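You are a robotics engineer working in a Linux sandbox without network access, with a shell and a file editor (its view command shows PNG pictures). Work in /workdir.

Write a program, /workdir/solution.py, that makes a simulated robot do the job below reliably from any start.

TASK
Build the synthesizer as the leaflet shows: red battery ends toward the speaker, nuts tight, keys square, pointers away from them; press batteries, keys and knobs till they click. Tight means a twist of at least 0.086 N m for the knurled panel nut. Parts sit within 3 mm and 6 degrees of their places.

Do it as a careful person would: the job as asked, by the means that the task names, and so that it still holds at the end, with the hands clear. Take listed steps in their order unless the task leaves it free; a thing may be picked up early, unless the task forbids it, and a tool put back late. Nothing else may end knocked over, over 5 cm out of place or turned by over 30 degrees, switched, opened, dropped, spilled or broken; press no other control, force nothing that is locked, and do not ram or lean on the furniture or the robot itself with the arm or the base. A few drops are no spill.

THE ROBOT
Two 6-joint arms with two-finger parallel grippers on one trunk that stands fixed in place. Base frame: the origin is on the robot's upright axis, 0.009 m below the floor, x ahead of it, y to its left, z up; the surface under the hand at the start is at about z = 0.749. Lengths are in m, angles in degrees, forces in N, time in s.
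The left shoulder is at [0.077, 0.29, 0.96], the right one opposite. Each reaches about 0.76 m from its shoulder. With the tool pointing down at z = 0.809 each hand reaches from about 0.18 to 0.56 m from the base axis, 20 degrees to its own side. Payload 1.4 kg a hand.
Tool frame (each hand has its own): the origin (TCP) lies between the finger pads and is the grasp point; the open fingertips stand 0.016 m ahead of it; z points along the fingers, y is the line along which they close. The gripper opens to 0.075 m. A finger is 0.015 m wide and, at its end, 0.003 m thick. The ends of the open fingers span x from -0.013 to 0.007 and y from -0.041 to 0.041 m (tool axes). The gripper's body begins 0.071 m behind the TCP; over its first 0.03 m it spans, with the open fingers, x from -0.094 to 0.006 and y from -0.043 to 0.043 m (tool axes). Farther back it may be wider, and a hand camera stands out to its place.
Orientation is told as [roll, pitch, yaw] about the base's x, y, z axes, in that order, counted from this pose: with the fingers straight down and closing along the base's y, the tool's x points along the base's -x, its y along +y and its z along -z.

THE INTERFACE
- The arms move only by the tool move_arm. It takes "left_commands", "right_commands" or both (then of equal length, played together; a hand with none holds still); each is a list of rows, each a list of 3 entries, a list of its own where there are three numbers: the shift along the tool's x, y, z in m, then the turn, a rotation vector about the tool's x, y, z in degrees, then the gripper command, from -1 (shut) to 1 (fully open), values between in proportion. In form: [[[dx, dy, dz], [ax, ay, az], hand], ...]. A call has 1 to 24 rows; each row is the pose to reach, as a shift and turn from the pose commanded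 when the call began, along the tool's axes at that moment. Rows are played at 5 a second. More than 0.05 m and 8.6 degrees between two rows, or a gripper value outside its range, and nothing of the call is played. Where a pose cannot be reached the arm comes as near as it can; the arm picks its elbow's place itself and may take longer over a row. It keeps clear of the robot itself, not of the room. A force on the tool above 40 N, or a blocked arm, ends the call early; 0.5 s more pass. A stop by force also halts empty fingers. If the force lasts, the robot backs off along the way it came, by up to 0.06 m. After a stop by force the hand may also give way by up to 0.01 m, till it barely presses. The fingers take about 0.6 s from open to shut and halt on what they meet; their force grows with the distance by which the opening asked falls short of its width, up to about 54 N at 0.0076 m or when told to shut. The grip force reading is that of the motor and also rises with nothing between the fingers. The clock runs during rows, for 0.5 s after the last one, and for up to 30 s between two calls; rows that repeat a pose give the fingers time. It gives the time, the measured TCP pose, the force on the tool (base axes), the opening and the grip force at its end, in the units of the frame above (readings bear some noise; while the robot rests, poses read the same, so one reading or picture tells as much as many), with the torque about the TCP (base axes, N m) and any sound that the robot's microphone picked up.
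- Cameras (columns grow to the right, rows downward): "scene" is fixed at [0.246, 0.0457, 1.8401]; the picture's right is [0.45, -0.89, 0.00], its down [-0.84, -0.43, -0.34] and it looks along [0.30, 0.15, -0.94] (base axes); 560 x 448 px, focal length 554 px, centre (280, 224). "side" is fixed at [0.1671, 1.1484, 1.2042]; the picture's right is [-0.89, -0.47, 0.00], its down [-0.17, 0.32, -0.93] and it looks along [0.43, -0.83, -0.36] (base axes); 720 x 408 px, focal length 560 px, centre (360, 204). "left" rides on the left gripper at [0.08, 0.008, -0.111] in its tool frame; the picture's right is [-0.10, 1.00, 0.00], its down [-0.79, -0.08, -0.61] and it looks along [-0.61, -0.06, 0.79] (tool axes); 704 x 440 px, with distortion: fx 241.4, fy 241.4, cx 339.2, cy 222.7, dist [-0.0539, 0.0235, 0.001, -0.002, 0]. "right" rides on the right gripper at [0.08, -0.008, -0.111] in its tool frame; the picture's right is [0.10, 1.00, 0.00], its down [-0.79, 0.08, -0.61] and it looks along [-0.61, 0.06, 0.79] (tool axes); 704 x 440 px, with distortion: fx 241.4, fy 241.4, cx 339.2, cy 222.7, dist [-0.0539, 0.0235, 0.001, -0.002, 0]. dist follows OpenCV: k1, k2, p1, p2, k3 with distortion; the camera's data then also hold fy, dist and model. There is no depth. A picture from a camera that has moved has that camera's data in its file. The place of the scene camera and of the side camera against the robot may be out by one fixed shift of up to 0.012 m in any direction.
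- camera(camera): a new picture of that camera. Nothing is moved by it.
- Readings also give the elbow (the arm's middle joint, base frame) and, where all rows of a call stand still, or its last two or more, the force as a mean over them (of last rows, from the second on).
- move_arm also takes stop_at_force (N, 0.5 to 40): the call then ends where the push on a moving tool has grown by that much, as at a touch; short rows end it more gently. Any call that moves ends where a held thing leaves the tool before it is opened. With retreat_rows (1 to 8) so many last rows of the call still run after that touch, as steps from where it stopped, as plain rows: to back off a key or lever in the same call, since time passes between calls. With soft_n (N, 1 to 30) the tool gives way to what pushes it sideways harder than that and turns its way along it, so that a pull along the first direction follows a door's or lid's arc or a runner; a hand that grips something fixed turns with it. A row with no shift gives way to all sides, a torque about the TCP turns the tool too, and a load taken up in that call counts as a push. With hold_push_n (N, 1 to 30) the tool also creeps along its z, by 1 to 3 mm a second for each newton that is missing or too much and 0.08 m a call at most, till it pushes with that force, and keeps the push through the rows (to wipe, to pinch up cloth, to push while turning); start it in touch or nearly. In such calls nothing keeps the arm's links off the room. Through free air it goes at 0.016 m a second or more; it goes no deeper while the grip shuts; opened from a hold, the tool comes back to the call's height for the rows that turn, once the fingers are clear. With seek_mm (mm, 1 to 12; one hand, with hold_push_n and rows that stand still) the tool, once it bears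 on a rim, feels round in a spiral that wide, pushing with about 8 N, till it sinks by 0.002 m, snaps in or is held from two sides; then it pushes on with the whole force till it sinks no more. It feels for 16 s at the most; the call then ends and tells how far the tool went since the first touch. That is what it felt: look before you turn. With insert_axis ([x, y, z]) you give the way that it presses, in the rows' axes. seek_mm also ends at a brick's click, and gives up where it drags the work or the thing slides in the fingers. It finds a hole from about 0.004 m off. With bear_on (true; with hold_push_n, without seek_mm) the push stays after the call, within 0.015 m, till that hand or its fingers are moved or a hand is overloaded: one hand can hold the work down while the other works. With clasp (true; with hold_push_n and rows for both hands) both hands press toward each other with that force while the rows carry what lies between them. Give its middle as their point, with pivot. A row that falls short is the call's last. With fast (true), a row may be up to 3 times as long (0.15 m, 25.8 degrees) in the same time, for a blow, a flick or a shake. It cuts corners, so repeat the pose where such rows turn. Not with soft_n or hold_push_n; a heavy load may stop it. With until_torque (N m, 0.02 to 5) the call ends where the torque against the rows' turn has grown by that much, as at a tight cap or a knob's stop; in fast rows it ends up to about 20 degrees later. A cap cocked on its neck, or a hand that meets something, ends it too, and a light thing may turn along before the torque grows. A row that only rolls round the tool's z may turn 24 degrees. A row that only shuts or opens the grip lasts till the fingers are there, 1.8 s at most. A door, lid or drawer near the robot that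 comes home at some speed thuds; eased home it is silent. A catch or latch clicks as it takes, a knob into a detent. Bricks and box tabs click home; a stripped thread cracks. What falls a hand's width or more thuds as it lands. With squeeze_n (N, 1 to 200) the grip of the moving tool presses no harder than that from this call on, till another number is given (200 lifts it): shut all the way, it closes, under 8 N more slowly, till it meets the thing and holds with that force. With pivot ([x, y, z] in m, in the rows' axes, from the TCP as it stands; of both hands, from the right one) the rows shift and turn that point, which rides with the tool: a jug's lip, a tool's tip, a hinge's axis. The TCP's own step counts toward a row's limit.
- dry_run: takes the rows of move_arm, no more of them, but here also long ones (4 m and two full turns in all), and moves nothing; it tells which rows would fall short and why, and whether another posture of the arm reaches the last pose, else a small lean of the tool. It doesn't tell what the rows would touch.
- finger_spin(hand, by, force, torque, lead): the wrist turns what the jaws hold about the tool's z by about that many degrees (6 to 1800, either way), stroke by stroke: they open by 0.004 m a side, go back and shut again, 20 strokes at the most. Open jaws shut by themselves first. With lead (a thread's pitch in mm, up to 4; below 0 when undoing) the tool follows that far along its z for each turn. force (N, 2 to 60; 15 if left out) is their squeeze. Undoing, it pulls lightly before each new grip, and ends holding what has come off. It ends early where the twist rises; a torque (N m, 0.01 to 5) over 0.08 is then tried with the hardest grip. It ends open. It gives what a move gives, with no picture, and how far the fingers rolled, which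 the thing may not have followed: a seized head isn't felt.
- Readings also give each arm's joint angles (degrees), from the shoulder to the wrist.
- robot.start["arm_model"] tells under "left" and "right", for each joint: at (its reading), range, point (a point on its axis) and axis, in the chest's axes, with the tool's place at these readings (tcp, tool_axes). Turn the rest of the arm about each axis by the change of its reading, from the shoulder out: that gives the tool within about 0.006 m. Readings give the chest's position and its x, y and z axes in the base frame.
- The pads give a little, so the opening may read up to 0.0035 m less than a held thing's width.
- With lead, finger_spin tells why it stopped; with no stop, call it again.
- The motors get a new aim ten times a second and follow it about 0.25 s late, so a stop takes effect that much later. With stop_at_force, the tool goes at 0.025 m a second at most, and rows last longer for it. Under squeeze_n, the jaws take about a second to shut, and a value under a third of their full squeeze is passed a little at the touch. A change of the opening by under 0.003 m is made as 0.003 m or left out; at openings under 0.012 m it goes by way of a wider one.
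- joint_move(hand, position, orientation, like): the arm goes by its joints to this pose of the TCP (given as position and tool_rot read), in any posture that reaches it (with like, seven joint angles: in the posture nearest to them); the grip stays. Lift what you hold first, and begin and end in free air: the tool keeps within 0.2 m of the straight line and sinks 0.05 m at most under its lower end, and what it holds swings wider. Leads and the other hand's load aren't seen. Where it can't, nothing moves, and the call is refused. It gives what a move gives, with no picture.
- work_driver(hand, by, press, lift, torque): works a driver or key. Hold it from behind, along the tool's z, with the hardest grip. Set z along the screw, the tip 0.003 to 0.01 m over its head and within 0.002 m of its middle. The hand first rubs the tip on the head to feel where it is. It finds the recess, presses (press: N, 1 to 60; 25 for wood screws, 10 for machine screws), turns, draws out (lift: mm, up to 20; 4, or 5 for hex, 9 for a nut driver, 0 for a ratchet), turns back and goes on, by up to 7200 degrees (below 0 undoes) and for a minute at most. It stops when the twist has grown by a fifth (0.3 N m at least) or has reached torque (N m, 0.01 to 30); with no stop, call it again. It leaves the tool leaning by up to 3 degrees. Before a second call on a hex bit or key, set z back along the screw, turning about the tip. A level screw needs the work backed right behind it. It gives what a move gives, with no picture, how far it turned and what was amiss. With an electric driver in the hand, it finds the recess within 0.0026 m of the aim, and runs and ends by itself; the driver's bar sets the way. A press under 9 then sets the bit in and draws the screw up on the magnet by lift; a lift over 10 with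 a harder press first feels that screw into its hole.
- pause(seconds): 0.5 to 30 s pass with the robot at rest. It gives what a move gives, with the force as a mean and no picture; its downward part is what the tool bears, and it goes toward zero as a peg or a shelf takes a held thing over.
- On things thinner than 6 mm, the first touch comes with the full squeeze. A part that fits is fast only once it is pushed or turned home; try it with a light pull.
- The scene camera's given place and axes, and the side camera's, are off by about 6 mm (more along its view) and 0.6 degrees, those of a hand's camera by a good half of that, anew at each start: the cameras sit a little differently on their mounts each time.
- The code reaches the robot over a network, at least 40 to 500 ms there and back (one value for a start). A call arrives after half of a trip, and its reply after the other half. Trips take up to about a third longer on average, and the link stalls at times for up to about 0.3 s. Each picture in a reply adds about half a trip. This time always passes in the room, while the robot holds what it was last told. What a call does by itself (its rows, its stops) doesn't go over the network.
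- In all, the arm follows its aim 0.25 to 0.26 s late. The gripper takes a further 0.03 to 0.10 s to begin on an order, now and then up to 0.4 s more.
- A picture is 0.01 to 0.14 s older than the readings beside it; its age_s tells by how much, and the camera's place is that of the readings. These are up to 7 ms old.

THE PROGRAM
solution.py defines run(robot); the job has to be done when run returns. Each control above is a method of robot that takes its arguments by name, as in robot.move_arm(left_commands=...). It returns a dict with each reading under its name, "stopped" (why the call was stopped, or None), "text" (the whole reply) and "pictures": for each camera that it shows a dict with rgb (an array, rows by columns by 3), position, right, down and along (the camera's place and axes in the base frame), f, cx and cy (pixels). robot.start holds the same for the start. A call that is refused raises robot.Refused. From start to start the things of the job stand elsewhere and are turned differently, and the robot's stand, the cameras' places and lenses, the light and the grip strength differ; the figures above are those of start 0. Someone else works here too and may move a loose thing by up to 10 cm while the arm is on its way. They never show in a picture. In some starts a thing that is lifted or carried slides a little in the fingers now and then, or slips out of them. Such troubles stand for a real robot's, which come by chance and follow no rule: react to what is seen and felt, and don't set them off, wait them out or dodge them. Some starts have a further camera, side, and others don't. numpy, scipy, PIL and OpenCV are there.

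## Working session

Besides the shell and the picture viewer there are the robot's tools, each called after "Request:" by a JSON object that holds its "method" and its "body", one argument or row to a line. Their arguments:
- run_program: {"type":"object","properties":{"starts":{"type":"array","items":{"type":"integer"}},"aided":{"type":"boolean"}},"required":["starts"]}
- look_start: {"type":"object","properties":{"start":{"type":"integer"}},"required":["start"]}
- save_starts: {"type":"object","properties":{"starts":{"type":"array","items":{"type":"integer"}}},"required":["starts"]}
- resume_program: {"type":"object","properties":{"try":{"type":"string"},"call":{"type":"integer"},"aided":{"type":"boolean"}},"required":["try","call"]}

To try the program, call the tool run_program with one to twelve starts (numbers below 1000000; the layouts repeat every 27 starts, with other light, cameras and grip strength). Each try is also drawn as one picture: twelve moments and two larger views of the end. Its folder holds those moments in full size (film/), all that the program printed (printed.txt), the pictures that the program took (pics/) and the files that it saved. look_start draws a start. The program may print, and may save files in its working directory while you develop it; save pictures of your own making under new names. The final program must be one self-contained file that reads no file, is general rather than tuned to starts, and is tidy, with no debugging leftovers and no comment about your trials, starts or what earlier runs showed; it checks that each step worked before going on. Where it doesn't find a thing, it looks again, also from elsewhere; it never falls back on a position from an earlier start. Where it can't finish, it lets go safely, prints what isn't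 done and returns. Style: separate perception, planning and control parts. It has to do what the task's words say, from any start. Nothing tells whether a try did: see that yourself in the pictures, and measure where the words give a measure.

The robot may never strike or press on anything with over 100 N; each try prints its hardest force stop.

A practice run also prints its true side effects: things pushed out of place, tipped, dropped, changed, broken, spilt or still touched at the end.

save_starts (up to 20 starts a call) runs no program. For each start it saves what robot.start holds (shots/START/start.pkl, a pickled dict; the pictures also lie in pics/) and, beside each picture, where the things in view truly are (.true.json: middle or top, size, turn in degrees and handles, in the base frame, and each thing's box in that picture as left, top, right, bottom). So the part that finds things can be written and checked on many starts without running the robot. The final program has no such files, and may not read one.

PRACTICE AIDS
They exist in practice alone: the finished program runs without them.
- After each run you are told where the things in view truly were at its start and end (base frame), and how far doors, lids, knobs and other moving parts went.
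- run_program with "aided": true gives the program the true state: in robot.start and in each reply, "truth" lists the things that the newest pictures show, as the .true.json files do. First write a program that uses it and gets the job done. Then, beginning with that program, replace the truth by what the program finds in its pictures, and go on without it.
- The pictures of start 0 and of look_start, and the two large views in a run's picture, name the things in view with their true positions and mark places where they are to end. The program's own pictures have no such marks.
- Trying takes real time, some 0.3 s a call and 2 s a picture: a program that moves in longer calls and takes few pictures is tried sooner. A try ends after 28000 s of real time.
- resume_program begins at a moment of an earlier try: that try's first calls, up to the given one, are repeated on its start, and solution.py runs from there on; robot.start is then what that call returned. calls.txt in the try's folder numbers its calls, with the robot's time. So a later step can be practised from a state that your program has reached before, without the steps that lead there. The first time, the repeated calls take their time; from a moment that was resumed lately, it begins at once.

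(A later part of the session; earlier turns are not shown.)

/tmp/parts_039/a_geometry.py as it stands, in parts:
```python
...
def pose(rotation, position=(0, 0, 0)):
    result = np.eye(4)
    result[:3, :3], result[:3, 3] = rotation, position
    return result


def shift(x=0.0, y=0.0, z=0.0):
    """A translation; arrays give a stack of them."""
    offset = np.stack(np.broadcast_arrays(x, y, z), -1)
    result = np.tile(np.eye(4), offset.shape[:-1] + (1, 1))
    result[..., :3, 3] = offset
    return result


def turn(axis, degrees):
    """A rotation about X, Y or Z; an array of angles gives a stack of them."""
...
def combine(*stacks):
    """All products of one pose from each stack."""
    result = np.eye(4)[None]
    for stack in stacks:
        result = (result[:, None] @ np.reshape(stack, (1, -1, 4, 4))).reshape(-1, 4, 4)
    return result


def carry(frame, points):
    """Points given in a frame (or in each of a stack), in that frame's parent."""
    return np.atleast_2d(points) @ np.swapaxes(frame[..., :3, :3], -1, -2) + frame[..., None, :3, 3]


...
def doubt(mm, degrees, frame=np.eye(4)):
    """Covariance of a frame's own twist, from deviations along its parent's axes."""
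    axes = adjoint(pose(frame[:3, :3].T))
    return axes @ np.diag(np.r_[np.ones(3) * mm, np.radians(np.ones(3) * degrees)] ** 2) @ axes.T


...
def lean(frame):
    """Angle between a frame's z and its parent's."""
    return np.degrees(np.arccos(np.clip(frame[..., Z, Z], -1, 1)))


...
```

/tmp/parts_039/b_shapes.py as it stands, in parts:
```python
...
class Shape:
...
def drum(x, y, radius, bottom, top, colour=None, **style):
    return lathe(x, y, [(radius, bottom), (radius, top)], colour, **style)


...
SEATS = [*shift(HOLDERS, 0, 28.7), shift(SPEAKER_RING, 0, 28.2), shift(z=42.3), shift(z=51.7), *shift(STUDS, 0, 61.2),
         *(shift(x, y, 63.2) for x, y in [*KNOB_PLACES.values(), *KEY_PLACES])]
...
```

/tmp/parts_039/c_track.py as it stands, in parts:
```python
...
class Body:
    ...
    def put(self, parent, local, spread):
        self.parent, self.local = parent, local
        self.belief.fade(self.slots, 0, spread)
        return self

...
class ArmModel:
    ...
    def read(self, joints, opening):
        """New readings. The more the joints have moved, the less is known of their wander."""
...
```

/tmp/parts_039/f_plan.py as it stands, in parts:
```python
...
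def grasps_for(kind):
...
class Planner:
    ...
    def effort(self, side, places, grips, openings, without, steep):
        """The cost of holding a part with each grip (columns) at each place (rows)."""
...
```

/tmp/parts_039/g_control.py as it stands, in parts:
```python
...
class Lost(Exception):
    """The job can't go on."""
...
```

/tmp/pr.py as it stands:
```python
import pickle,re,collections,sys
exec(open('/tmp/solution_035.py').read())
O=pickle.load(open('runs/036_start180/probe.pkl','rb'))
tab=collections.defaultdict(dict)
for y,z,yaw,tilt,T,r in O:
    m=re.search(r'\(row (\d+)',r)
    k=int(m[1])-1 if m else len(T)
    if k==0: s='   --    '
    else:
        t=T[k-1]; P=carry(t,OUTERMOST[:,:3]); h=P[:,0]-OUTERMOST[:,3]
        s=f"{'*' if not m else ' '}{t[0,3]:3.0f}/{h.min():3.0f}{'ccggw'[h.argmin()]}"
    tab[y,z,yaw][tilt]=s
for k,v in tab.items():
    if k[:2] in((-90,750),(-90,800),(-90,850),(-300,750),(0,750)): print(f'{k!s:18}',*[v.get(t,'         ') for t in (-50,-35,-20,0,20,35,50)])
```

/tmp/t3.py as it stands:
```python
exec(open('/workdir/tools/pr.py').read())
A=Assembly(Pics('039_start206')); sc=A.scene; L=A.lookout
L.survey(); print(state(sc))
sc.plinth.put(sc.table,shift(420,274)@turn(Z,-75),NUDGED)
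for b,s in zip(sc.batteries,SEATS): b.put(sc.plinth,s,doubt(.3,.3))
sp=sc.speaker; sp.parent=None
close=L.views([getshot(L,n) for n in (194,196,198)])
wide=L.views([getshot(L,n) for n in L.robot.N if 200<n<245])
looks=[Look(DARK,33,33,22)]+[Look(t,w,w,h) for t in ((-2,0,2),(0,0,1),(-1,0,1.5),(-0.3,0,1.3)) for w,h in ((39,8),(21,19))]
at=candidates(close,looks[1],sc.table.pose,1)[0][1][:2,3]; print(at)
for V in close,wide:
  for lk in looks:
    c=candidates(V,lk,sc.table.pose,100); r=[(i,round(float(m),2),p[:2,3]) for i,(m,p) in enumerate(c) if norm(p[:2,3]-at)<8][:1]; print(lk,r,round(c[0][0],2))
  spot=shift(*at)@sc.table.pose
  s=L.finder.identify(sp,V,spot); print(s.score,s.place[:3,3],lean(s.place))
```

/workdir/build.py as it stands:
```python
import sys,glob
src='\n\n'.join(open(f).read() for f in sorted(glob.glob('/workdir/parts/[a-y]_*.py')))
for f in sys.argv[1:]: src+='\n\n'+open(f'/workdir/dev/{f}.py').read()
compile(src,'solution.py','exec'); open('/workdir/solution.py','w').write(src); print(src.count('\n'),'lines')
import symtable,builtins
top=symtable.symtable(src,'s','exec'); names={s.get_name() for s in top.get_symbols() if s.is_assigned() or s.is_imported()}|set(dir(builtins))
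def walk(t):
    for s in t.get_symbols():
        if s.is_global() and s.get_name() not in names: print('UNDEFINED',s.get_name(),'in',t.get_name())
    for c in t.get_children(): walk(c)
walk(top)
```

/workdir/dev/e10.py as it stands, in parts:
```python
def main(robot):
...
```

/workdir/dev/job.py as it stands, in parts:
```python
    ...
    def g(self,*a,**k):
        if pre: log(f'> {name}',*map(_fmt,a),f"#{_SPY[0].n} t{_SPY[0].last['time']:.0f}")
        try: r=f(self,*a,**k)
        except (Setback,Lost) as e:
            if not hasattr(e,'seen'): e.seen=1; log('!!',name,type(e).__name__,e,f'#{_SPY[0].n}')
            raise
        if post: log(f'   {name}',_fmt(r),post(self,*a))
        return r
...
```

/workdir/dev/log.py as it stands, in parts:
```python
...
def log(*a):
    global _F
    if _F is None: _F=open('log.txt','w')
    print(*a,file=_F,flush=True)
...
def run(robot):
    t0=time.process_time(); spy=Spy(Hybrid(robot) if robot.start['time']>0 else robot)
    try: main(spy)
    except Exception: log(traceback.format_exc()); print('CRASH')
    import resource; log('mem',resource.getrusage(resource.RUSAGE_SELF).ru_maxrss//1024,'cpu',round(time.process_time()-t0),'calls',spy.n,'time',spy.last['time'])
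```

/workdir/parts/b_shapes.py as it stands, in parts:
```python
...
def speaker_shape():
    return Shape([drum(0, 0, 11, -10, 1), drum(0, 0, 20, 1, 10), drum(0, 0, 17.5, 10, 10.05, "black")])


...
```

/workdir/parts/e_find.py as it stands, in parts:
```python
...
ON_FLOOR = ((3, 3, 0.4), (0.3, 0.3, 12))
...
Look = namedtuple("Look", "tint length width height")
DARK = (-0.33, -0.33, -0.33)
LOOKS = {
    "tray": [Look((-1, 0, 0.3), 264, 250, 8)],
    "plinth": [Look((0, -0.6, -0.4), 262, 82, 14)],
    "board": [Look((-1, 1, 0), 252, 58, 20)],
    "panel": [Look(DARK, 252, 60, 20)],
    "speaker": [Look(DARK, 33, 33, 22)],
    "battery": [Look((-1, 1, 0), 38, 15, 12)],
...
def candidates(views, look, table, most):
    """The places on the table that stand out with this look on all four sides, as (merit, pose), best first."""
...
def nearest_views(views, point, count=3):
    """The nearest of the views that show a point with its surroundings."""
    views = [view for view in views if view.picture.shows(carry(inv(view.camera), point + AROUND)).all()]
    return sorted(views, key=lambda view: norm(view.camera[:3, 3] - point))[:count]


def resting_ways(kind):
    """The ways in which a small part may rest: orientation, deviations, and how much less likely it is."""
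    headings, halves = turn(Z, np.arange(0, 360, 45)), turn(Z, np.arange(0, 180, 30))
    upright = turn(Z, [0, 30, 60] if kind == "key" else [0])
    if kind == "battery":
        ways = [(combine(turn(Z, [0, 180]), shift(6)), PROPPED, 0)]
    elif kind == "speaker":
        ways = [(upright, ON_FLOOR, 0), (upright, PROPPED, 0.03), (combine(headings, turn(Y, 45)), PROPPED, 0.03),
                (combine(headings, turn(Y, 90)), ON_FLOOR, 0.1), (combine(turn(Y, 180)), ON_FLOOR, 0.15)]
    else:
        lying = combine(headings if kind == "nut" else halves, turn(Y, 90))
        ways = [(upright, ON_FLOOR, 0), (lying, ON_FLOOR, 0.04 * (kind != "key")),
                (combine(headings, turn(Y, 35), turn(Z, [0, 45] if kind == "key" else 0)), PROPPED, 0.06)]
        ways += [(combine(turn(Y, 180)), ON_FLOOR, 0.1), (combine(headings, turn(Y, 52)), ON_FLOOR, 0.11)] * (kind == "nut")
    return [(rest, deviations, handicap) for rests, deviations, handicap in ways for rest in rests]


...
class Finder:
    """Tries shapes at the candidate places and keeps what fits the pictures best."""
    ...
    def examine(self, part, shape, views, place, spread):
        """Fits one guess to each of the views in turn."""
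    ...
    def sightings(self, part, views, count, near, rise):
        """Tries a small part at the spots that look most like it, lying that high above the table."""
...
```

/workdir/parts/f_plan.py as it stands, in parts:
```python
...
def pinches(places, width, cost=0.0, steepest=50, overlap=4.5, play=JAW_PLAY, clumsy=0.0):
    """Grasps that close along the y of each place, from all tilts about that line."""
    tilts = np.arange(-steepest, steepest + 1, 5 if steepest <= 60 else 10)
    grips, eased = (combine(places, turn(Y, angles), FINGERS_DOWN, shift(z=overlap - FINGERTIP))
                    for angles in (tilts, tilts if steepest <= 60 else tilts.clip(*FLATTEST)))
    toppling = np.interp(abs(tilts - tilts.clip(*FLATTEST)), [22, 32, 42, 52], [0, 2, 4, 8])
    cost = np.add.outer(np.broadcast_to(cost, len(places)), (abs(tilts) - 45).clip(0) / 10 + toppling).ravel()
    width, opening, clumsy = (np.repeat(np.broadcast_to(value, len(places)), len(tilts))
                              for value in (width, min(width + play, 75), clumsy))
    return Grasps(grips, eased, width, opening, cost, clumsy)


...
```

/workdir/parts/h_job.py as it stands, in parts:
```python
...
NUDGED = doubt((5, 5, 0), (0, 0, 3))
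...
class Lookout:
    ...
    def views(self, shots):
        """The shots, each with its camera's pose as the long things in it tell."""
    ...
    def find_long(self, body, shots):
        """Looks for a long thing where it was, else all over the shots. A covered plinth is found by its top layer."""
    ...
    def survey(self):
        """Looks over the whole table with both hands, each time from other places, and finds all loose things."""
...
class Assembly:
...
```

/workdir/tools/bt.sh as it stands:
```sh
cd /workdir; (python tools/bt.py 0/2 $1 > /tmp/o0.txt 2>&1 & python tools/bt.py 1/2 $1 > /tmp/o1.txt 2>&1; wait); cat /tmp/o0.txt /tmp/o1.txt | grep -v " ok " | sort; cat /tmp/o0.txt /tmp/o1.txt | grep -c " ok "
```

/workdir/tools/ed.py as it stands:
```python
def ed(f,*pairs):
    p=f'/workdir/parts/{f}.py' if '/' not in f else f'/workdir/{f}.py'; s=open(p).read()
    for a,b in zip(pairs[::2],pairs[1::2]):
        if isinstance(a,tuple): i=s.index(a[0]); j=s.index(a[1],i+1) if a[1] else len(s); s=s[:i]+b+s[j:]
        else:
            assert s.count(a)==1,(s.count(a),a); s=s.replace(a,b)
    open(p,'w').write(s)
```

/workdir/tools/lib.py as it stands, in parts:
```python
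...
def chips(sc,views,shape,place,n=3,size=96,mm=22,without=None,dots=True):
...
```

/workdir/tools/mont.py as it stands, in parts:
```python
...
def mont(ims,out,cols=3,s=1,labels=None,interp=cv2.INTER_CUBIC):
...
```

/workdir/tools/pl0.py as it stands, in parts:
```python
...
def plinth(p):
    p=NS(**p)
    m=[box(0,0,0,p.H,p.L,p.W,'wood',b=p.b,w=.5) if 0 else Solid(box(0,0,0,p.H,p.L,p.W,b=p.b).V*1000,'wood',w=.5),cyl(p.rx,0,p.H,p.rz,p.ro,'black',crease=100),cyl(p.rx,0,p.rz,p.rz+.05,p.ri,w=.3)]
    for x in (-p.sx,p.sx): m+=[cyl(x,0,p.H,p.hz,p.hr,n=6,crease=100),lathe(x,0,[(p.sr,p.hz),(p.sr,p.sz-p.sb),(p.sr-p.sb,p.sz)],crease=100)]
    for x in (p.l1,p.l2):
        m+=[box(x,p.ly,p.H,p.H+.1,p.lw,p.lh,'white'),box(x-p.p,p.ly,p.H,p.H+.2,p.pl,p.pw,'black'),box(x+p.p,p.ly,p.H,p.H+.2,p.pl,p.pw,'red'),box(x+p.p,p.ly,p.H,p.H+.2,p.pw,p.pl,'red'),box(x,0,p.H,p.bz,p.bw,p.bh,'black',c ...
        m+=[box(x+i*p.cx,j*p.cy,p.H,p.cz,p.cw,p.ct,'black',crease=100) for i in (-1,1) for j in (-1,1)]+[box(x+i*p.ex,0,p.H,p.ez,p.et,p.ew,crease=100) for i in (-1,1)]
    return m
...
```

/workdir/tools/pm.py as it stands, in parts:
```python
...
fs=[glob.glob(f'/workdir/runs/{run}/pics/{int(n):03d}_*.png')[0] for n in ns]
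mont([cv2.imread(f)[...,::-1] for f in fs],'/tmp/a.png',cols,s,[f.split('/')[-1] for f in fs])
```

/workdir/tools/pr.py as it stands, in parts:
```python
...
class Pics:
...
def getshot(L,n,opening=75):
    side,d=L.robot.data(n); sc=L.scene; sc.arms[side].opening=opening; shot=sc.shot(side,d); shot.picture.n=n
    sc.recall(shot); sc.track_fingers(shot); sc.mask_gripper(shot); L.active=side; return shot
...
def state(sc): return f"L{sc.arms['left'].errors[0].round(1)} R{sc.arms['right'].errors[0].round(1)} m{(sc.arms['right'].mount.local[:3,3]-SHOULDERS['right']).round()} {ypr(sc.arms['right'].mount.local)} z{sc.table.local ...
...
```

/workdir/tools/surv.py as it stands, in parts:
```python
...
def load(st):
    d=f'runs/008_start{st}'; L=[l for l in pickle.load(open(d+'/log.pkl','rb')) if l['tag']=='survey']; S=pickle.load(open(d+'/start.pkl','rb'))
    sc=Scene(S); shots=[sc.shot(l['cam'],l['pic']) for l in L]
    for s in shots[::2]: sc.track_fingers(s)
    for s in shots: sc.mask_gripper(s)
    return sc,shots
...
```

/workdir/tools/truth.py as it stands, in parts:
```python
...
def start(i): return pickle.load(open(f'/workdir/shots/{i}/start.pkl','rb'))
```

```bash
cd /workdir && grep -c next_to_look parts/h_job.py; python - <<'E'
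s=open('/tmp/t3.py').read()
s=s.replace("for V in close,wide:","at=candidates(close,looks[1],sc.table.pose,1)[0][1][:2,3]; print(at)\nfor V in close,wide:").replace("-[335,-40])<30","-at)<8").replace("shift(*r[0][2])","shift(*at)")
open('/tmp/t3.py','w').write(s)
E
python /tmp/t3.py
```

```text
3
L[-0.1 -0.4 -0.5 -0.4 -0.7 -1.1] R[ 0.  -0.2 -0.1 -1.   1.1 -0.4] m[-1.  0.  2.] [ 0.1 -0.9 -0. ] z750
[360.5   25.13]
Look(tint=(-0.33, -0.33, -0.33), length=33, width=33, height=22) [(31, 0.18, array([362.  ,  20.63]))] 0.39
Look(tint=(-2, 0, 2), length=39, width=39, height=8) [(0, 0.77, array([360.5 ,  25.13]))] 0.77
Look(tint=(-2, 0, 2), length=21, width=21, height=19) [(3, 0.41, array([360.5 ,  22.13]))] 0.75
Look(tint=(0, 0, 1), length=39, width=39, height=8) [(0, 0.71, array([359.  ,  25.13]))] 0.71
Look(tint=(0, 0, 1), length=21, width=21, height=19) [(1, 0.51, array([360.5 ,  22.13]))] 0.6
Look(tint=(-1, 0, 1.5), length=39, width=39, height=8) [(0, 0.75, array([359.  ,  25.13]))] 0.75
Look(tint=(-1, 0, 1.5), length=21, width=21, height=19) [(2, 0.5, array([360.5 ,  22.13]))] 0.71
Look(tint=(-0.3, 0, 1.3), length=39, width=39, height=8) [(0, 0.74, array([359.  ,  25.13]))] 0.74
Look(tint=(-0.3, 0, 1.3), length=21, width=21, height=19) [(1, 0.53, array([360.5 ,  22.13]))] 0.67
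0.12610394197780556 [359.03  27.8  770.24] 53.68682878096845
Look(tint=(-0.33, -0.33, -0.33), length=33, width=33, height=22) [] 0.62
Look(tint=(-2, 0, 2), length=39, width=39, height=8) [(0, 0.74, array([359. ,  25.5]))] 0.74
Look(tint=(-2, 0, 2), length=21, width=21, height=19) [(26, 0.37, array([363.5,  24. ]))] 0.78
Look(tint=(0, 0, 1), length=39, width=39, height=8) [(0, 0.69, array([359. ,  25.5]))] 0.69
Look(tint=(0, 0, 1), length=21, width=21, height=19) [(16, 0.46, array([359. ,  22.5]))] 0.72
Look(tint=(-1, 0, 1.5), length=39, width=39, height=8) [(0, 0.72, array([359. ,  25.5]))] 0.72
Look(tint=(-1, 0, 1.5), length=21, width=21, height=19) [(22, 0.42, array([359. ,  22.5]))] 0.74
Look(tint=(-0.3, 0, 1.3), length=39, width=39, height=8) [(0, 0.72, array([359. ,  25.5]))] 0.72
Look(tint=(-0.3, 0, 1.3), length=21, width=21, height=19) [(17, 0.47, array([359. ,  22.5]))] 0.72
0.15150108064862386 [358.4   15.68 769.77] 90.03282389989181
```

```bash
cd /workdir && python - <<'E'
exec(open('tools/ed.py').read())
ed('e_find','''[Look(DARK, 33, 33, 22)]''','''[Look(DARK, 33, 33, 22), Look((-1, 0, 1.5), 39, 39, 8)]''')
E
cat > /tmp/t3.py <<'E'
exec(open('/workdir/tools/pr.py').read())
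A=Assembly(Pics('039_start206')); sc=A.scene; L=A.lookout
L.survey(); print(state(sc))
sc.plinth.put(sc.table,shift(420,274)@turn(Z,-75),NUDGED)
for b,s in zip(sc.batteries,SEATS): b.put(sc.plinth,s,doubt(.3,.3))
sp=sc.speaker; sp.parent=None; sc.knobs[2].parent=None
shots=[getshot(L,n) for n in L.robot.N if 200<n<245]; print(L.find_long(sc.plinth,shots[:11]),sc.plinth.local[:3,3])
close=L.views([getshot(L,n) for n in (194,196,198)]); wide=L.views(shots); ims=[]
for V in close,wide:
  r=L.finder.sightings(sp,V,1,None,0); r.sort(key=lambda s:-s.score); print([(round(s.score,2),s.place[:3,3].round(),round(lean(s.place))) for s in r[:4]])
  ims.append(chips(sc,V,sp.shape,r[0].place,3,200,32))
  spot=shift(359,25)@sc.table.pose; v=nearest_views(V,spot[:3,3],3)
  for rest,dev,h in resting_ways('speaker'):
    place=spot@rest; place[2,3]-=carry(rest,sp.shape.points)[:,2].min(); t=L.finder.examine(sp,sp.shape,v,place,doubt(*dev,place)); print(f'{lean(rest):.0f}:{t.score:.2f}',end=' ')
  ims.append(chips(sc,V,sp.shape,t.place,3,200,32)); print()
mont(ims,'/tmp/a.png',2)
E
python /tmp/t3.py
```

```text
L[-0.1 -0.4 -0.5 -0.4 -0.7 -1.1] R[ 0.  -0.2 -0.1 -1.   1.1 -0.4] m[-1.  0.  2.] [ 0.1 -0.9 -0. ] z750
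True [418.39 272.74   0.  ]
[(np.float64(0.38), array([357.,  29., 760.]), 0), (np.float64(0.31), array([393., 146., 770.]), 38), (np.float64(0.19), array([357.,  29., 760.]), 0), (np.float64(0.18), array([440.,  81., 771.]), 81)]
0:0.30 0:0.33 45:0.29 45:0.33 45:0.23 45:0.29 45:0.27 45:0.30 45:0.33 45:0.33 90:0.25 90:0.21 90:0.21 90:0.26 90:0.05 90:0.26 90:0.20 90:0.24 180:0.43 
[(np.float64(0.44), array([360.,  25., 760.]), 180), (np.float64(0.35), array([620., 420., 774.]), 48), (np.float64(0.3), array([ 593., -166.,  768.]), 55), (np.float64(0.21), array([357.,  15., 760.]), 0)]
0:0.33 0:0.38 45:0.38 45:0.33 45:0.32 45:0.38 45:0.32 45:0.33 45:0.33 45:0.34 90:0.24 90:0.23 90:0.23 90:0.23 90:0.25 90:0.26 90:0.27 90:0.22 180:0.52 
```

View /tmp/a.png

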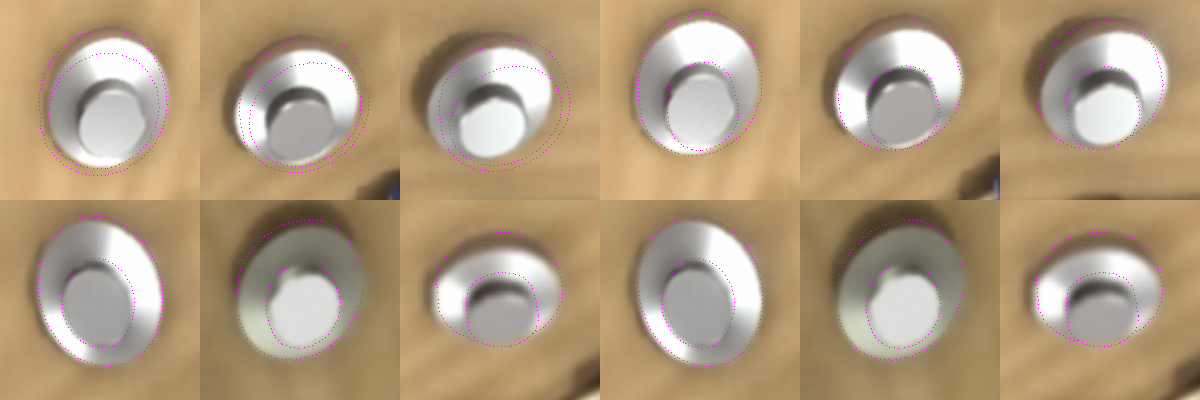

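```bash
cd /workdir && cat > /tmp/t3.py <<'E'
exec(open('/workdir/tools/pr.py').read())
A=Assembly(Pics('039_start206')); sc=A.scene; L=A.lookout
L.survey(); sp=sc.speaker; first=sp.pose[:2,3]
sc.plinth.put(sc.table,shift(418,273)@turn(Z,-75),NUDGED)
for b,s in zip(sc.batteries,SEATS): b.put(sc.plinth,s,doubt(.3,.3))
sp.parent=None; sc.knobs[2].parent=None
G=lambda ns:L.views([getshot(L,n) for n in ns])
sets=[('down',G((194,196,198)),(359,25)),('downw',G([n for n in L.robot.N if 200<n<245]),(359,25)),('up',G((170,173,175)),None),('tilt',G((147,150,152)),first)]
sets=[(n,V,at if at is not None else candidates(V,LOOKS['speaker'][0],sc.table.pose,1)[0][1][:2,3]) for n,V,at in sets]
for r,z,c1,c2 in ((11,1,0,0),(10,1,0,0),(11,1,1,1),(10,1,1,1),(10.5,1,1,1),(10,2,1,1),(10.5,2,1,1),(10,3,1,1),(10,2,1,0)):
  shape=Shape([drum(0,0,r,-10,z,creases=bool(c1)),drum(0,0,20,z,10,creases=bool(c2)),drum(0,0,17.5,10,10.05,'black')]); print(r,z,c1,c2,end=' ')
  for name,V,at in sets:
    spot=shift(*at)@sc.table.pose; v=nearest_views(V,spot[:3,3],3); R={}
    for rest,dev,h in resting_ways('speaker'):
      place=spot@rest; place[2,3]-=carry(rest,shape.points)[:,2].min(); t=L.finder.examine(sp,shape,v,place,doubt(*dev,place)); k=round(lean(rest)); R[k]=max(R.get(k,0),t.score)
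    print('|',name,*[f'{v:.2f}' for v in R.values()],end=' ')
  print()
E
python /tmp/t3.py
```

```text
11 1 0 0 | down 0.32 0.33 0.27 0.44 | downw 0.38 0.38 0.27 0.53 | up 0.80 0.68 0.34 0.46 | tilt 0.41 0.75 0.30 0.35 
10 1 0 0 | down 0.33 0.32 0.26 0.48 | downw 0.38 0.38 0.25 0.57 | up 0.80 0.63 0.33 0.47 | tilt 0.41 0.75 0.27 0.36 
11 1 1 1 | down 0.33 0.29 0.23 0.53 | downw 0.38 0.37 0.28 0.56 | up 0.81 0.63 0.28 0.36 | tilt 0.41 0.71 0.27 0.31 
10 1 1 1 | down 0.33 0.34 0.23 0.57 | downw 0.40 0.37 0.28 0.59 | up 0.80 0.64 0.30 0.37 | tilt 0.45 0.70 0.29 0.30 
10.5 1 1 1 | down 0.34 0.28 0.23 0.56 | downw 0.41 0.37 0.28 0.59 | up 0.81 0.70 0.29 0.36 | tilt 0.44 0.70 0.28 0.27 
10 2 1 1 | down 0.34 0.29 0.22 0.53 | downw 0.41 0.38 0.28 0.58 | up 0.80 0.63 0.30 0.33 | tilt 0.43 0.70 0.28 0.29 
10.5 2 1 1 | down 0.35 0.30 0.23 0.52 | downw 0.42 0.42 0.27 0.59 | up 0.79 0.68 0.30 0.34 | tilt 0.44 0.67 0.25 0.30 
10 3 1 1 | down 0.37 0.30 0.23 0.49 | downw 0.42 0.43 0.27 0.56 | up 0.74 0.65 0.29 0.32 | tilt 0.44 0.64 0.26 0.28 
10 2 1 0 | down 0.30 0.31 0.25 0.47 | downw 0.38 0.37 0.30 0.53 | up 0.80 0.63 0.34 0.25 | tilt 0.41 0.73 0.33 0.32 
```

```bash
cd /workdir && python - <<'E'
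exec(open('tools/ed.py').read())
ed('b_shapes','''    return Shape([drum(0, 0, 11, -10, 1), drum(0, 0, 20, 1, 10), drum(0, 0, 17.5, 10, 10.05, "black")])
''','''    """The magnet, the basket and the dark face."""
    return Shape([drum(0, 0, 10, -10, 1, creases=True), drum(0, 0, 20, 1, 10, creases=True), drum(0, 0, 17.5, 10, 10.05, "black")])
''')
ed('e_find','''(combine(headings, turn(Y, 90)), ON_FLOOR, 0.1), (combine(turn(Y, 180)), ON_FLOOR, 0.15)]''','''(combine(headings, turn(Y, 90)), ON_FLOOR, 0.05), (combine(turn(Y, 180)), ON_FLOOR, 0.03)]''')
s=open('dev/log.py').read()
s=s.replace("if robot.start['time']>0 else","if robot.start['time']>0 and os.path.exists('/workdir/resume.txt') else")
open('dev/log.py','w').write(s)
E
mv resume.txt resume.off; python build.py log job verdict
```

```text
2506 lines
mv: cannot stat 'resume.txt': No such file or directory
```

Request:
{"method": "resume_program", "body": {
  "try": "039_start206",
  "call": 162,
  "aided": true
}}

```text
start 206: the program ran to its end; ended at 331 s after 0 calls; force stops 0; side effects: none; picture: runs/041_start206/film.png
truly, at the start (base frame, m): synthesizer plinth middle [0.517, 0.168, 0.778], turned -3.0 degrees; speaker middle [0.497, 0.412, 0.76], turned 127.0 degrees; circuit board middle [0.664, 0.511, 0.776], turned -90.0 degrees; front panel middle [0.64, -0.06, 0.765], turned -97.0 degrees; battery middle [0.467, 0.568, 0.756], turned -28.0 degrees; battery middle [0.439, 0.545, 0.752], turned -106.0 degrees; knurled panel nut middle [0.393, -0.035, 0.752], turned -143.0 degrees; knurled panel nut middle [0.453, -0.113, 0.76], turned 177.0 degrees; key cap middle [0.595, 0.058, 0.76], turned -140.0 degrees; key cap middle [0.571, 0.01, 0.76], turned -165.0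 degrees; key cap middle [0.56, -0.05, 0.76], turned -97.0 degrees; key cap middle [0.554, -0.1, 0.76], turned -97.0 degrees; key cap middle [0.548, -0.15, 0.76], turned -97.0 degrees; red knob middle [0.483, -0.183, 0.754], turned 13.0 degrees; yellow knob middle [0.516, 0.017, 0.761], turned 28.0 degrees; green knob middle [0.349, 0.03, 0.753], turned 33.0 degrees
truly, at the end (base frame, m): 
CRASH
```

```bash
cd /workdir && tail -5 runs/041_start206/log.txt; python - <<'E'
s=open('dev/log.py').read()
s=s.replace("    try: main(spy)\n","""    if robot.start['time']>0 and not os.path.exists('/workdir/resume.txt'):
        import glob; st=os.getcwd().split('start')[-1].split('_')[0]
        spy.start=pickle.load(open(sorted(glob.glob(f'/workdir/runs/*_start{st}/replies.pkl'))[0],'rb'))
    try: main(spy)
""")
open('dev/log.py','w').write(s)
E
cat > dev/upto.py <<'E'
def _stop(self,part,seat,*a,_f=Assembly.install):
    if part.kind=='board': raise Lost('enough')
    if part.kind=='battery': self.to_do.remove(part.put(self.scene.plinth,seat,doubt(.3,.15))); return
    _f(self,part,seat,*a)
Assembly.install=_stop
E
python build.py log job verdict upto
```

```text
    self.mounts[side] = inv(read_tool(start, side)) @ Picture(start["pictures"][side]).reported
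                                                              ~~~~~~~~~~~~~~~~~^^^^^^
KeyError: 'left'

mem 83 cpu 0 calls 0 time 330.9
2516 lines
```

Request:
{"method": "resume_program", "body": {
  "try": "039_start206",
  "call": 162,
  "aided": true
}}

```text
start 206: the program ran to its end; ended at 1005 s after 327 calls; force stops 0; side effects: none; picture: runs/042_start206/film.png
truly, at the start (base frame, m): synthesizer plinth middle [0.517, 0.168, 0.778], turned -3.0 degrees; speaker middle [0.497, 0.412, 0.76], turned 127.0 degrees; circuit board middle [0.664, 0.511, 0.776], turned -90.0 degrees; front panel middle [0.64, -0.06, 0.765], turned -97.0 degrees; battery middle [0.467, 0.568, 0.756], turned -28.0 degrees; battery middle [0.439, 0.545, 0.752], turned -106.0 degrees; knurled panel nut middle [0.393, -0.035, 0.752], turned -143.0 degrees; knurled panel nut middle [0.453, -0.113, 0.76], turned 177.0 degrees; key cap middle [0.595, 0.058, 0.76], turned -140.0 degrees; key cap middle [0.571, 0.01, 0.76], turned -165.0 degrees; key cap middle [0.56, -0.05, 0.76], turned -97.0 degrees; key cap middle [0.554, -0.1, 0.76], turned -97.0 degrees; key cap middle [0.548, -0.15, 0.76], turned -97.0 degrees; red knob middle [0.483, -0.183, 0.754], turned 13.0 degrees; yellow knob middle [0.516, 0.017, 0.761], turned 28.0 degrees; green knob middle [0.349, 0.03, 0.753], turned 33.0 degrees
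truly, at the end (base frame, m): synthesizer plinth middle [0.367, 0.273, 0.778], turned -90.0 degrees; speaker middle [0.483, 0.256, 0.755], turned -103.0 degrees; circuit board middle [0.664, 0.511, 0.776], turned -90.0 degrees; front panel middle [0.64, -0.06, 0.765], turned -97.0 degrees; battery middle [0.367, 0.343, 0.775], turned -90.0 degrees; battery middle [0.367, 0.281, 0.774], turned -90.0 degrees; knurled panel nut middle [0.393, -0.035, 0.752], turned -143.0 degrees; knurled panel nut middle [0.453, -0.113, 0.76], turned 177.0 degrees; key cap middle [0.595, 0.058, 0.76], turned -140.0 degrees; key cap middle [0.571, 0.01, 0.76], turned -165.0 degrees; key cap middle [0.56, -0.05, 0.76], turned -97.0 degrees; key cap middle [0.554, -0.1, 0.76], turned -97.0 degrees; key cap middle [0.548, -0.15, 0.76], turned -97.0 degrees; red knob middle [0.483, -0.183, 0.754], turned 13.0 degrees; yellow knob middle [0.516, 0.017, 0.761], turned 28.0 degrees; green knob middle [0.394, 0.113, 0.753], turned -45.0 degrees
Stopped: the speaker can't be brought home. Not done: speaker, circuit board, front panel, nut, nut, red knob, yellow knob, green knob, blue knob, key, key, key, key, key
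```

```bash
cd /workdir && sed -n '/install speaker/,$p' runs/042_start206/log.txt | grep -E "pick|lay|!!|   inspect|see_load|grip|sight speaker|ease 5|> survey| # " | cut -c1-150 | head -70
```

```text
     sight speaker 0 0.61@360,25,t180 0.39@360,25,t180
   inspect  speaker in table [360.5  25.4  10. ] [-178.4    0.   179.9]
> pick speaker Move(21.8 left w40 t150 x3 relay to [484. 300. 762.] -150) #171 t653
   grip 38.5 
> lay speaker Move(21.8 left w40 t150 x3 relay to [484. 300. 762.] -150) #178 t672
   see_load True [-0.6  0.2  0.6  0.  -0.1 -0.1]
   ease 5 [0.6 0.6 1.5] 
     sight speaker 0 0.57@482,321,t180 0.36@481,320,t180
   inspect  speaker in table [481.9 320.5   9.9] [ 178.3    0.2 -180. ]
> pick speaker Move(21.8 left w40 t150 x3 relay to [484. 300. 762.] -30) #189 t692
   grip 38.4 
> lay speaker Move(21.8 left w40 t150 x3 relay to [484. 300. 762.] -30) #197 t713
   see_load True [ 1.1  0.1 -0.  -0.4  0.5  0.2]
   ease 5 [0.1 0.3 0.8] 
     sight speaker 0 0.55@480,321,t180 0.23@478,306,t21
   inspect  speaker in table [480.3 321.2  10. ] [-176.5    0.1 -179.9]
> pick speaker Move(21.8 left w40 t150 x3 relay to [484. 300. 762.] -30) #209 t737
   grip 38.4 
> lay speaker Move(21.8 left w40 t150 x3 relay to [484. 300. 762.] -30) #218 t761
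   see_load True [ 0.8  0.2  0.5  0.3  0.5 -0.1]
   ease 5 [ 0.1 -0.4  1.1] 
     sight speaker 0 0.57@479,320,t180 0.38@627,411,t35
   inspect  speaker in table [478.9 320.4  10. ] [ 179.9    0.1 -180. ]
> pick speaker Move(21.8 left w40 t150 x3 relay to [484. 300. 762.] -30) #230 t784
   grip 38.2 
> lay speaker Move(21.8 left w40 t150 x3 relay to [484. 300. 762.] -30) #238 t804
   see_load True [ 0.8  0.1  0.3 -0.   0.6  0. ]
   ease 5 [ 1.  -1.8  1. ] 
     sight speaker 0 0.60@480,318,t180 0.41@480,318,t180
   inspect  speaker in table [480.4 318.2  10.1] [ 174.1    0.1 -179.9][true d [ 4.4 -0.8  7.5] yaw 148.1 tilt 180]
> pick speaker Move(21.7 left w40 t150 x3 relay to [484. 300. 762.] -30) #250 t827
   grip 38.6 
> lay speaker Move(21.7 left w40 t150 x3 relay to [484. 300. 762.] -30) #258 t848
   see_load True [ 0.8  0.1  0.1  0.   0.5 -0. ]
   ease 5 [ 1.6 -0.2  1.2] 
     sight speaker 0 0.59@485,320,t180 0.44@485,320,t180
   inspect  speaker in table [484.8 320.1  10.1] [ 173.8    0.1 -179.9][true d [4.8 0.1 7.6] yaw -128.2 tilt 180]
> pick speaker Move(21.7 left w40 t150 x3 relay to [484. 276. 763.] 150) #270 t872
   grip 38.8 
> lay speaker Move(21.7 left w40 t150 x3 relay to [484. 276. 763.] 150) #279 t897
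   see_load True [ 0.9  0.   1.1 -0.1  0.2 -0.1]
   ease 5 [-0.2 -1.6  0.8] 
     sight speaker 0 0.64@485,254,t180 0.32@485,254,t180
   inspect  speaker in table [485.4 254.2  10.1] [-179.9    0.  -179.9]
> pick speaker Move(21.7 left w40 t150 x5 relay to [484. 276. 763.] 60) #291 t920
   grip 38.7 
> lay speaker Move(21.7 left w40 t150 x5 relay to [484. 276. 763.] 60) #298 t940
   see_load True [ 0.9  0.   0.6  0.1  0.3 -0.1]
   ease 5 [-0.2 -0.5  1.4] 
     sight speaker 0 0.62@482,254,t180 0.31@626,412,t35
   inspect  speaker in table [481.6 254.    9.9] [171.6   0.1 180. ]
> pick speaker Move(21.8 left w40 t150 x5 relay to [484. 276. 763.] 60) #311 t966
   grip 38.8 
> lay speaker Move(21.8 left w40 t150 x5 relay to [484. 276. 763.] 60) #318 t986
   see_load True [ 0.6  0.1  0.5  0.1  0.3 -0.2]
   ease 5 [ 0.3 -0.4  1.3] 
!! install Lost the speaker can't be brought home #324
```

```bash
cd /workdir && cat > /tmp/t4.py <<'E'
exec(open('/workdir/tools/pr.py').read())
A=Assembly(Pics('039_start206')); sc=A.scene; P=A.planner; sp=sc.speaker
for name,rest,z in (('down',turn(Y,180),10),('rim',turn(Y,90),20)):
 for x,y in ((360,25),(484,300),(300,400)):
  sp.put(sc.table,shift(x,y,z)@rest,NUDGED); g=grasps_for('speaker'); tilts=np.tile(np.arange(-150,151,10),24)
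  c=P.effort('left',sp.pose,g.grips,g.opening,None,45)[0]+g.cost
  print(name,x,y,{int(t):round(float(c[tilts==t].min()),1) for t in np.unique(tilts) if np.isfinite(c[tilts==t].min())})
E
python /tmp/t4.py
```

```text
Traceback (most recent call last):
  File "/tmp/t4.py", line 2, in <module>
    A=Assembly(Pics('039_start206')); sc=A.scene; P=A.planner; sp=sc.speaker
  File "/workdir/parts/h_job.py", line 459, in __init__
    self.scene = scene = Scene(robot.start)
                         ~~~~~^^^^^^^^^^^^^
  File "/workdir/parts/d_scene.py", line 35, in __init__
    self.mounts[side] = inv(read_tool(start, side)) @ Picture(start["pictures"][side]).reported
                                                              ~~~~~~~~~~~~~~~~~^^^^^^
KeyError: 'left'
```

```bash
cd /workdir && rm -rf runs/041_start206 && mv runs/042_start206/states.pkl runs/042_start206/states.off && sed -i 's/pickle.load(open(glob.glob(\(f.*replies.pkl.\))\[0\]/pickle.load(open(sorted(glob.glob(\1))[0]/' tools/pr.py && python /tmp/t4.py
```

```text
down 360 25 {-150: 19.4, 140: 21.9, 150: 19.3}
down 484 300 {-150: 19.4, 140: 21.9, 150: 19.3}
down 300 400 {-150: 19.4, 140: 22.1, 150: 19.5}
rim 360 25 {-140: 19.1, -130: 17.6, -120: 16.1, -110: 14.8, -100: 13.7, -90: 9.4, -80: 6.2, -70: 3.5, -60: 3.4}
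rim 484 300 {-140: 18.9, -130: 17.4, -120: 16.1, -110: 14.8, -100: 13.7, -90: 9.5, -80: 7.6}
rim 300 400 {-100: 14.2, -90: 9.5, -80: 6.1, -70: 3.2, -60: 2.2, -50: 1.8}
```

```bash
cd /workdir && python - <<'E'
exec(open('tools/ed.py').read())
ed('f_plan','''[22, 32, 42, 52], [0, 2, 4, 8])''','''[22, 32, 42, 52, 104, 112], [0, 2, 4, 8, 8, 12])''')
E
cat > dev/upto.py <<'E'
def _stop(self,part,seat,*a,_f=Assembly.install):
    if part.kind=='board': raise Lost('enough')
    if part.kind=='battery': self.to_do.remove(part.put(self.scene.plinth,seat,doubt(.3,.15))); return
    _f(self,part,seat,*a)
Assembly.install=_stop
Assembly.bring_plinth=lambda s,n,_f=Assembly.bring_plinth:_f(s,300)
E
python build.py log job verdict upto; grep -E "^> |!!" runs/042_start206/log.txt | head -24 | cut -c1-110
```

```text
2517 lines
> bring_plinth 25 #2 t334
> inspect plinth #2 t334
> survey #2 t334
> pick plinth Move(0.3 left w21 t0 x9 final to [460. 372. 751.] -60) #50 t422
> lay plinth Move(0.3 left w21 t0 x9 final to [460. 372. 751.] -60) #59 t444
> inspect plinth #64 t454
> pick plinth Move(0.3 left w21 t0 x9 final to [400. 276. 751.] -75) #70 t462
> lay plinth Move(0.3 left w21 t0 x9 final to [400. 276. 751.] -75) #79 t485
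> inspect plinth #84 t494
> pick plinth Move(0.3 left w21 t0 x9 final to [436. 396. 751.] -75) #90 t501
> lay plinth Move(0.3 left w21 t0 x9 final to [436. 396. 751.] -75) #97 t517
> inspect plinth #102 t526
> pick plinth Move(0.3 left w21 t0 x9 final to [424. 264. 751.] -60) #108 t535
> lay plinth Move(0.3 left w21 t0 x9 final to [424. 264. 751.] -60) #117 t556
> inspect plinth #122 t565
> pick plinth Move(0.3 left w21 t0 x9 final to [460. 276. 751.] -90) #128 t573
> lay plinth Move(0.3 left w21 t0 x9 final to [460. 276. 751.] -90) #135 t589
> inspect plinth #140 t599
> pick plinth Move(0.3 left w21 t0 x9 final to [376. 276. 751.] -90) #146 t608
> lay plinth Move(0.3 left w21 t0 x9 final to [376. 276. 751.] -90) #154 t625
> inspect plinth #159 t634
> install speaker  #165 t642
> inspect speaker  #165 t642
> pick speaker Move(21.8 left w40 t150 x3 relay to [484. 300. 762.] -150) #171 t653
```

Request:
{"method": "resume_program", "body": {
  "try": "039_start206",
  "call": 162,
  "aided": true
}}

```text
start 206: the program ran to its end; ended at 590 s after 111 calls; force stops 0; side effects: none; picture: runs/043_start206/film.png
truly, at the start (base frame, m): synthesizer plinth middle [0.517, 0.168, 0.778], turned -3.0 degrees; speaker middle [0.497, 0.412, 0.76], turned 127.0 degrees; circuit board middle [0.664, 0.511, 0.776], turned -90.0 degrees; front panel middle [0.64, -0.06, 0.765], turned -97.0 degrees; battery middle [0.467, 0.568, 0.756], turned -28.0 degrees; battery middle [0.439, 0.545, 0.752], turned -106.0 degrees; knurled panel nut middle [0.393, -0.035, 0.752], turned -143.0 degrees; knurled panel nut middle [0.453, -0.113, 0.76], turned 177.0 degrees; key cap middle [0.595, 0.058, 0.76], turned -140.0 degrees; key cap middle [0.571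, 0.01, 0.76], turned -165.0 degrees; key cap middle [0.56, -0.05, 0.76], turned -97.0 degrees; key cap middle [0.554, -0.1, 0.76], turned -97.0 degrees; key cap middle [0.548, -0.15, 0.76], turned -97.0 degrees; red knob middle [0.483, -0.183, 0.754], turned 13.0 degrees; yellow knob middle [0.516, 0.017, 0.761], turned 28.0 degrees; green knob middle [0.349, 0.03, 0.753], turned 33.0 degrees
truly, at the end (base frame, m): synthesizer plinth middle [0.415, 0.274, 0.778], turned -75.0 degrees; speaker middle [0.433, 0.209, 0.773], turned 93.0 degrees; circuit board middle [0.664, 0.511, 0.776], turned -90.0 degrees; front panel middle [0.64, -0.06, 0.765], turned -97.0 degrees; battery middle [0.396, 0.341, 0.775], turned -75.0 degrees; battery middle [0.412, 0.282, 0.774], turned -75.0 degrees; knurled panel nut middle [0.393, -0.035, 0.752], turned -143.0 degrees; knurled panel nut middle [0.453, -0.113, 0.76], turned 177.0 degrees; key cap middle [0.595, 0.058, 0.76], turned -140.0 degrees; key cap middle [0.571, 0.01, 0.76], turned -165.0 degrees; key cap middle [0.56, -0.05, 0.76], turned -97.0 degrees; key cap middle [0.554, -0.1, 0.76], turned -97.0 degrees; key cap middle [0.548, -0.15, 0.76], turned -97.0 degrees; red knob middle [0.483, -0.183, 0.754], turned 13.0 degrees; yellow knob middle [0.516, 0.017, 0.761], turned 28.0 degrees; green knob middle [0.394, 0.113, 0.753], turned -45.0 degrees
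Stopped: enough. Not done: circuit board, front panel, nut, nut, red knob, yellow knob, green knob, blue knob, key, key, key, key, key
```

```bash
cd /workdir && mv runs/043_start206/states.pkl runs/043_start206/states.off; sed -n '/install speaker/,$p' runs/043_start206/log.txt | grep -E "> pick|!!|   inspect|sight speaker|> survey| # " | cut -c1-150 | head -30; grep -E "   inspect  plinth" runs/042_start206/log.txt | cut -c1-120; sed -n '/   survey/,/   inspect/p' runs/042_start206/log.txt | head -22 | cut -c1-60
```

```text
     sight speaker 0 0.62@360,25,t180 0.40@359,25,t180
   inspect  speaker in table [359.7  25.3  10.1] [-174.7    0.  -179.9]
> pick speaker Move(22.0 right w40 t150 x-3 relay to [340.  24. 760.] 30) #57 t441
     sight speaker 0 0.86@334,-15,t0 0.04@410,12,t64
     sight speaker 0 0.92@334,-15,t0 0.81@334,-15,t0
   inspect  speaker in table [333.9 -15.   10.6] [-6.5 -0.2  0.2][true d [ 3.9 -2.   5.6] yaw 28.5 tilt 0]
> pick speaker Move(0.2 left w40 t0 x0 final to [438. 209. 778.] 120) #83 t505
   inspect  plinth in table [419.2 274.3   0. ] [-74.7   0.    0. ]
   inspect  plinth in table [458.1 368.8   0. ] [-59.6   0.    0. ]
   inspect  plinth in table [397.  272.3   0. ] [-74.7   0.    0. ]
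   inspect  plinth in table [432.8 391.9   0. ] [-74.6   0.    0. ]
   inspect  plinth in table [421.  261.4   0. ] [-59.8   0.    0. ]
   inspect  plinth in table [455.2 271.5   0. ] [-89.8   0.    0. ]
   inspect  plinth in table [371.9 273.5   0. ] [-89.9   0.    0. ]
   survey  
      left tray in table [629.8 556.2   0. ] [-0.3  0.   0. 
      right tray in table [549.2 -50.5   0. ] [-6.9  0.   0.
      plinth in table [419.1 272.9   0. ] [-74.7   0.    0. 
      battery in table [417.7 280.6  28. ] [-74.7   0.3   0.
      battery in table [402.7 339.9  25.9] [-75.1   0.2   0.
      speaker in table [360.4  24.9   9.9] [-174.3    0.2 -1
      circuit board in table [669.8 511.4  18.7] [-89.8   0.
      front panel in table [645.8 -62.5  18.6] [-96.9  -0.  
      nut in table [398.1 -36.9   6.3] [ 5.5 -0.   0.1] 
      nut in table [ 458.2 -115.4   14.5] [-12.9   0.2   0. 
      red knob in table [ 486.  -186.3   16.1] [-169.4  -72.
      yellow knob in table [521.7  15.8  16. ] [29.2  0.1 -0
      green knob in table [399.2 112.2   7.8] [-44.    0.   
      blue knob in table [422.  28.  16.] [-153.4    0.     
      key in table [ 553.6 -152.2   14.2] [-6.5 -0.1 -0. ] 
      key in table [565.7 -52.6  14.4] [83.4  0.1  0. ] 
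      key in table [ 559.7 -102.3   14.4] [82.7  0.2  0. ] 
      key in table [576.7   8.2  14.2] [14.2  0.  -0.2] 
      key in table [600.9  57.1  14.2] [40.9  0.  -0. ] 
   inspect  plinth in table [419.2 274.3   0. ] [-74.7   0. 
```

```bash
cd /workdir && time bash tools/bt.sh 2,3
```

```text
033_start156 3 BAD END [ 3.   2.4 -6.4 -1.8 -1.1  2.3]
034_start173 3 BAD [-0.2 -0.1 -0.3  0.1  0.3  0.1] -1 [-19.   3.   3.] 8s [ 0.8 -3.8 -5.   2.1  2.  -3.6]
040_start206 2 BAD END [ 3.3  2.1 -5.7 -1.3  1.9  1.9]
95
real	7m34.264s
user	14m13.447s
sys	0m1.927s
```

```bash
cd /workdir && cat > /tmp/t5.py <<'E'
exec(open('/workdir/tools/pr.py').read())
Finder.small_parts=lambda *a:0
for seed in map(int,sys.argv[1:]):
    A=Assembly(Pics('039_start198')); sc=A.scene; rng=np.random.default_rng(seed)
    for a in sc.arms.values(): a.errors[0,3:]=rng.normal(size=3)*(0.05 if seed<4 else 1.5)
    A.lookout.survey(); print(seed,state(sc),sc.trays[1].local[:2,3].round(),flush=True)
E
(python /tmp/t5.py 0 1 4 5 6 7 & python /tmp/t5.py 2 3 8 9 10 11; wait)
```

```text
2 L[ 0.1 -0.1 -0.4 -2.2 -1.  -0. ] R[-0.1 -0.1  0.3 -0.5 -2.8  1.8] m[13. -4. -0.] [-0.3 -1.3 -0.3] z738 [ 552. -181.]
0 L[ 0.  -0.1 -0.3 -2.2 -1.  -0. ] R[-0.1 -0.1  0.1 -0.4 -2.8  1.9] m[13. -4. -0.] [-0.3 -1.2 -0.3] z738 [ 552. -181.]
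3 L[ 0.  -0.1 -0.3 -2.2 -1.  -0. ] R[-0.1 -0.1  0.5 -0.8 -2.8  1.9] m[13. -4.  2.] [-0.4 -1.2 -0.3] z738 [ 551. -181.]
1 L[ 0.  -0.1 -0.3 -2.2 -1.1 -0.1] R[-0.1 -0.1  0.3 -0.5 -2.8  1.9] m[13. -4.  1.] [-0.3 -1.2 -0.3] z738 [ 552. -181.]
8 L[ 0.1 -0.2 -0.3 -2.2 -1.1 -0. ] R[-0.1 -0.   0.3 -0.6 -2.8  1.9] m[14. -4.  1.] [-0.3 -1.2 -0.3] z738 [ 552. -180.]
4 L[ 0.  -0.1 -0.3 -2.2 -1.  -0. ] R[-0.1 -0.1  0.3 -0.6 -2.8  1.9] m[13. -4.  0.] [-0.4 -1.3 -0.3] z739 [ 552. -181.]
9 L[ 0.  -0.1 -0.4 -2.1 -1.  -0. ] R[-0.1 -0.1  0.1 -0.4 -2.8  1.9] m[13. -4. -1.] [-0.4 -1.2 -0.3] z738 [ 551. -181.]
5 L[ 0.1 -0.1 -0.4 -2.2 -1.1 -0. ] R[-0.1 -0.1  0.3 -0.5 -2.8  1.8] m[13. -4.  0.] [-0.3 -1.2 -0.3] z738 [ 552. -181.]
10 L[ 0.1 -0.1 -0.3 -2.2 -1.1 -0. ] R[-0.1 -0.1  0.1 -0.3 -2.7  1.9] m[14. -4. -1.] [-0.3 -1.3 -0.3] z738 [ 555. -179.]
6 L[ 0.1 -0.1 -0.4 -2.2 -1.  -0. ] R[-0.1 -0.1  0.3 -0.5 -2.8  1.9] m[13. -4.  1.] [-0.3 -1.2 -0.3] z739 [ 552. -181.]
11 L[ 0.  -0.1 -0.3 -2.2 -1.  -0. ] R[-0.1 -0.1  0.4 -0.6 -2.8  1.9] m[13. -4.  0.] [-0.4 -1.3 -0.3] z738 [ 552. -181.]
7 L[ 0.  -0.1 -0.3 -2.2 -1.  -0. ] R[-0.1 -0.   0.3 -0.6 -2.8  1.9] m[13. -4. -0.] [-0.4 -1.3 -0.3] z738 [ 551. -181.]
```

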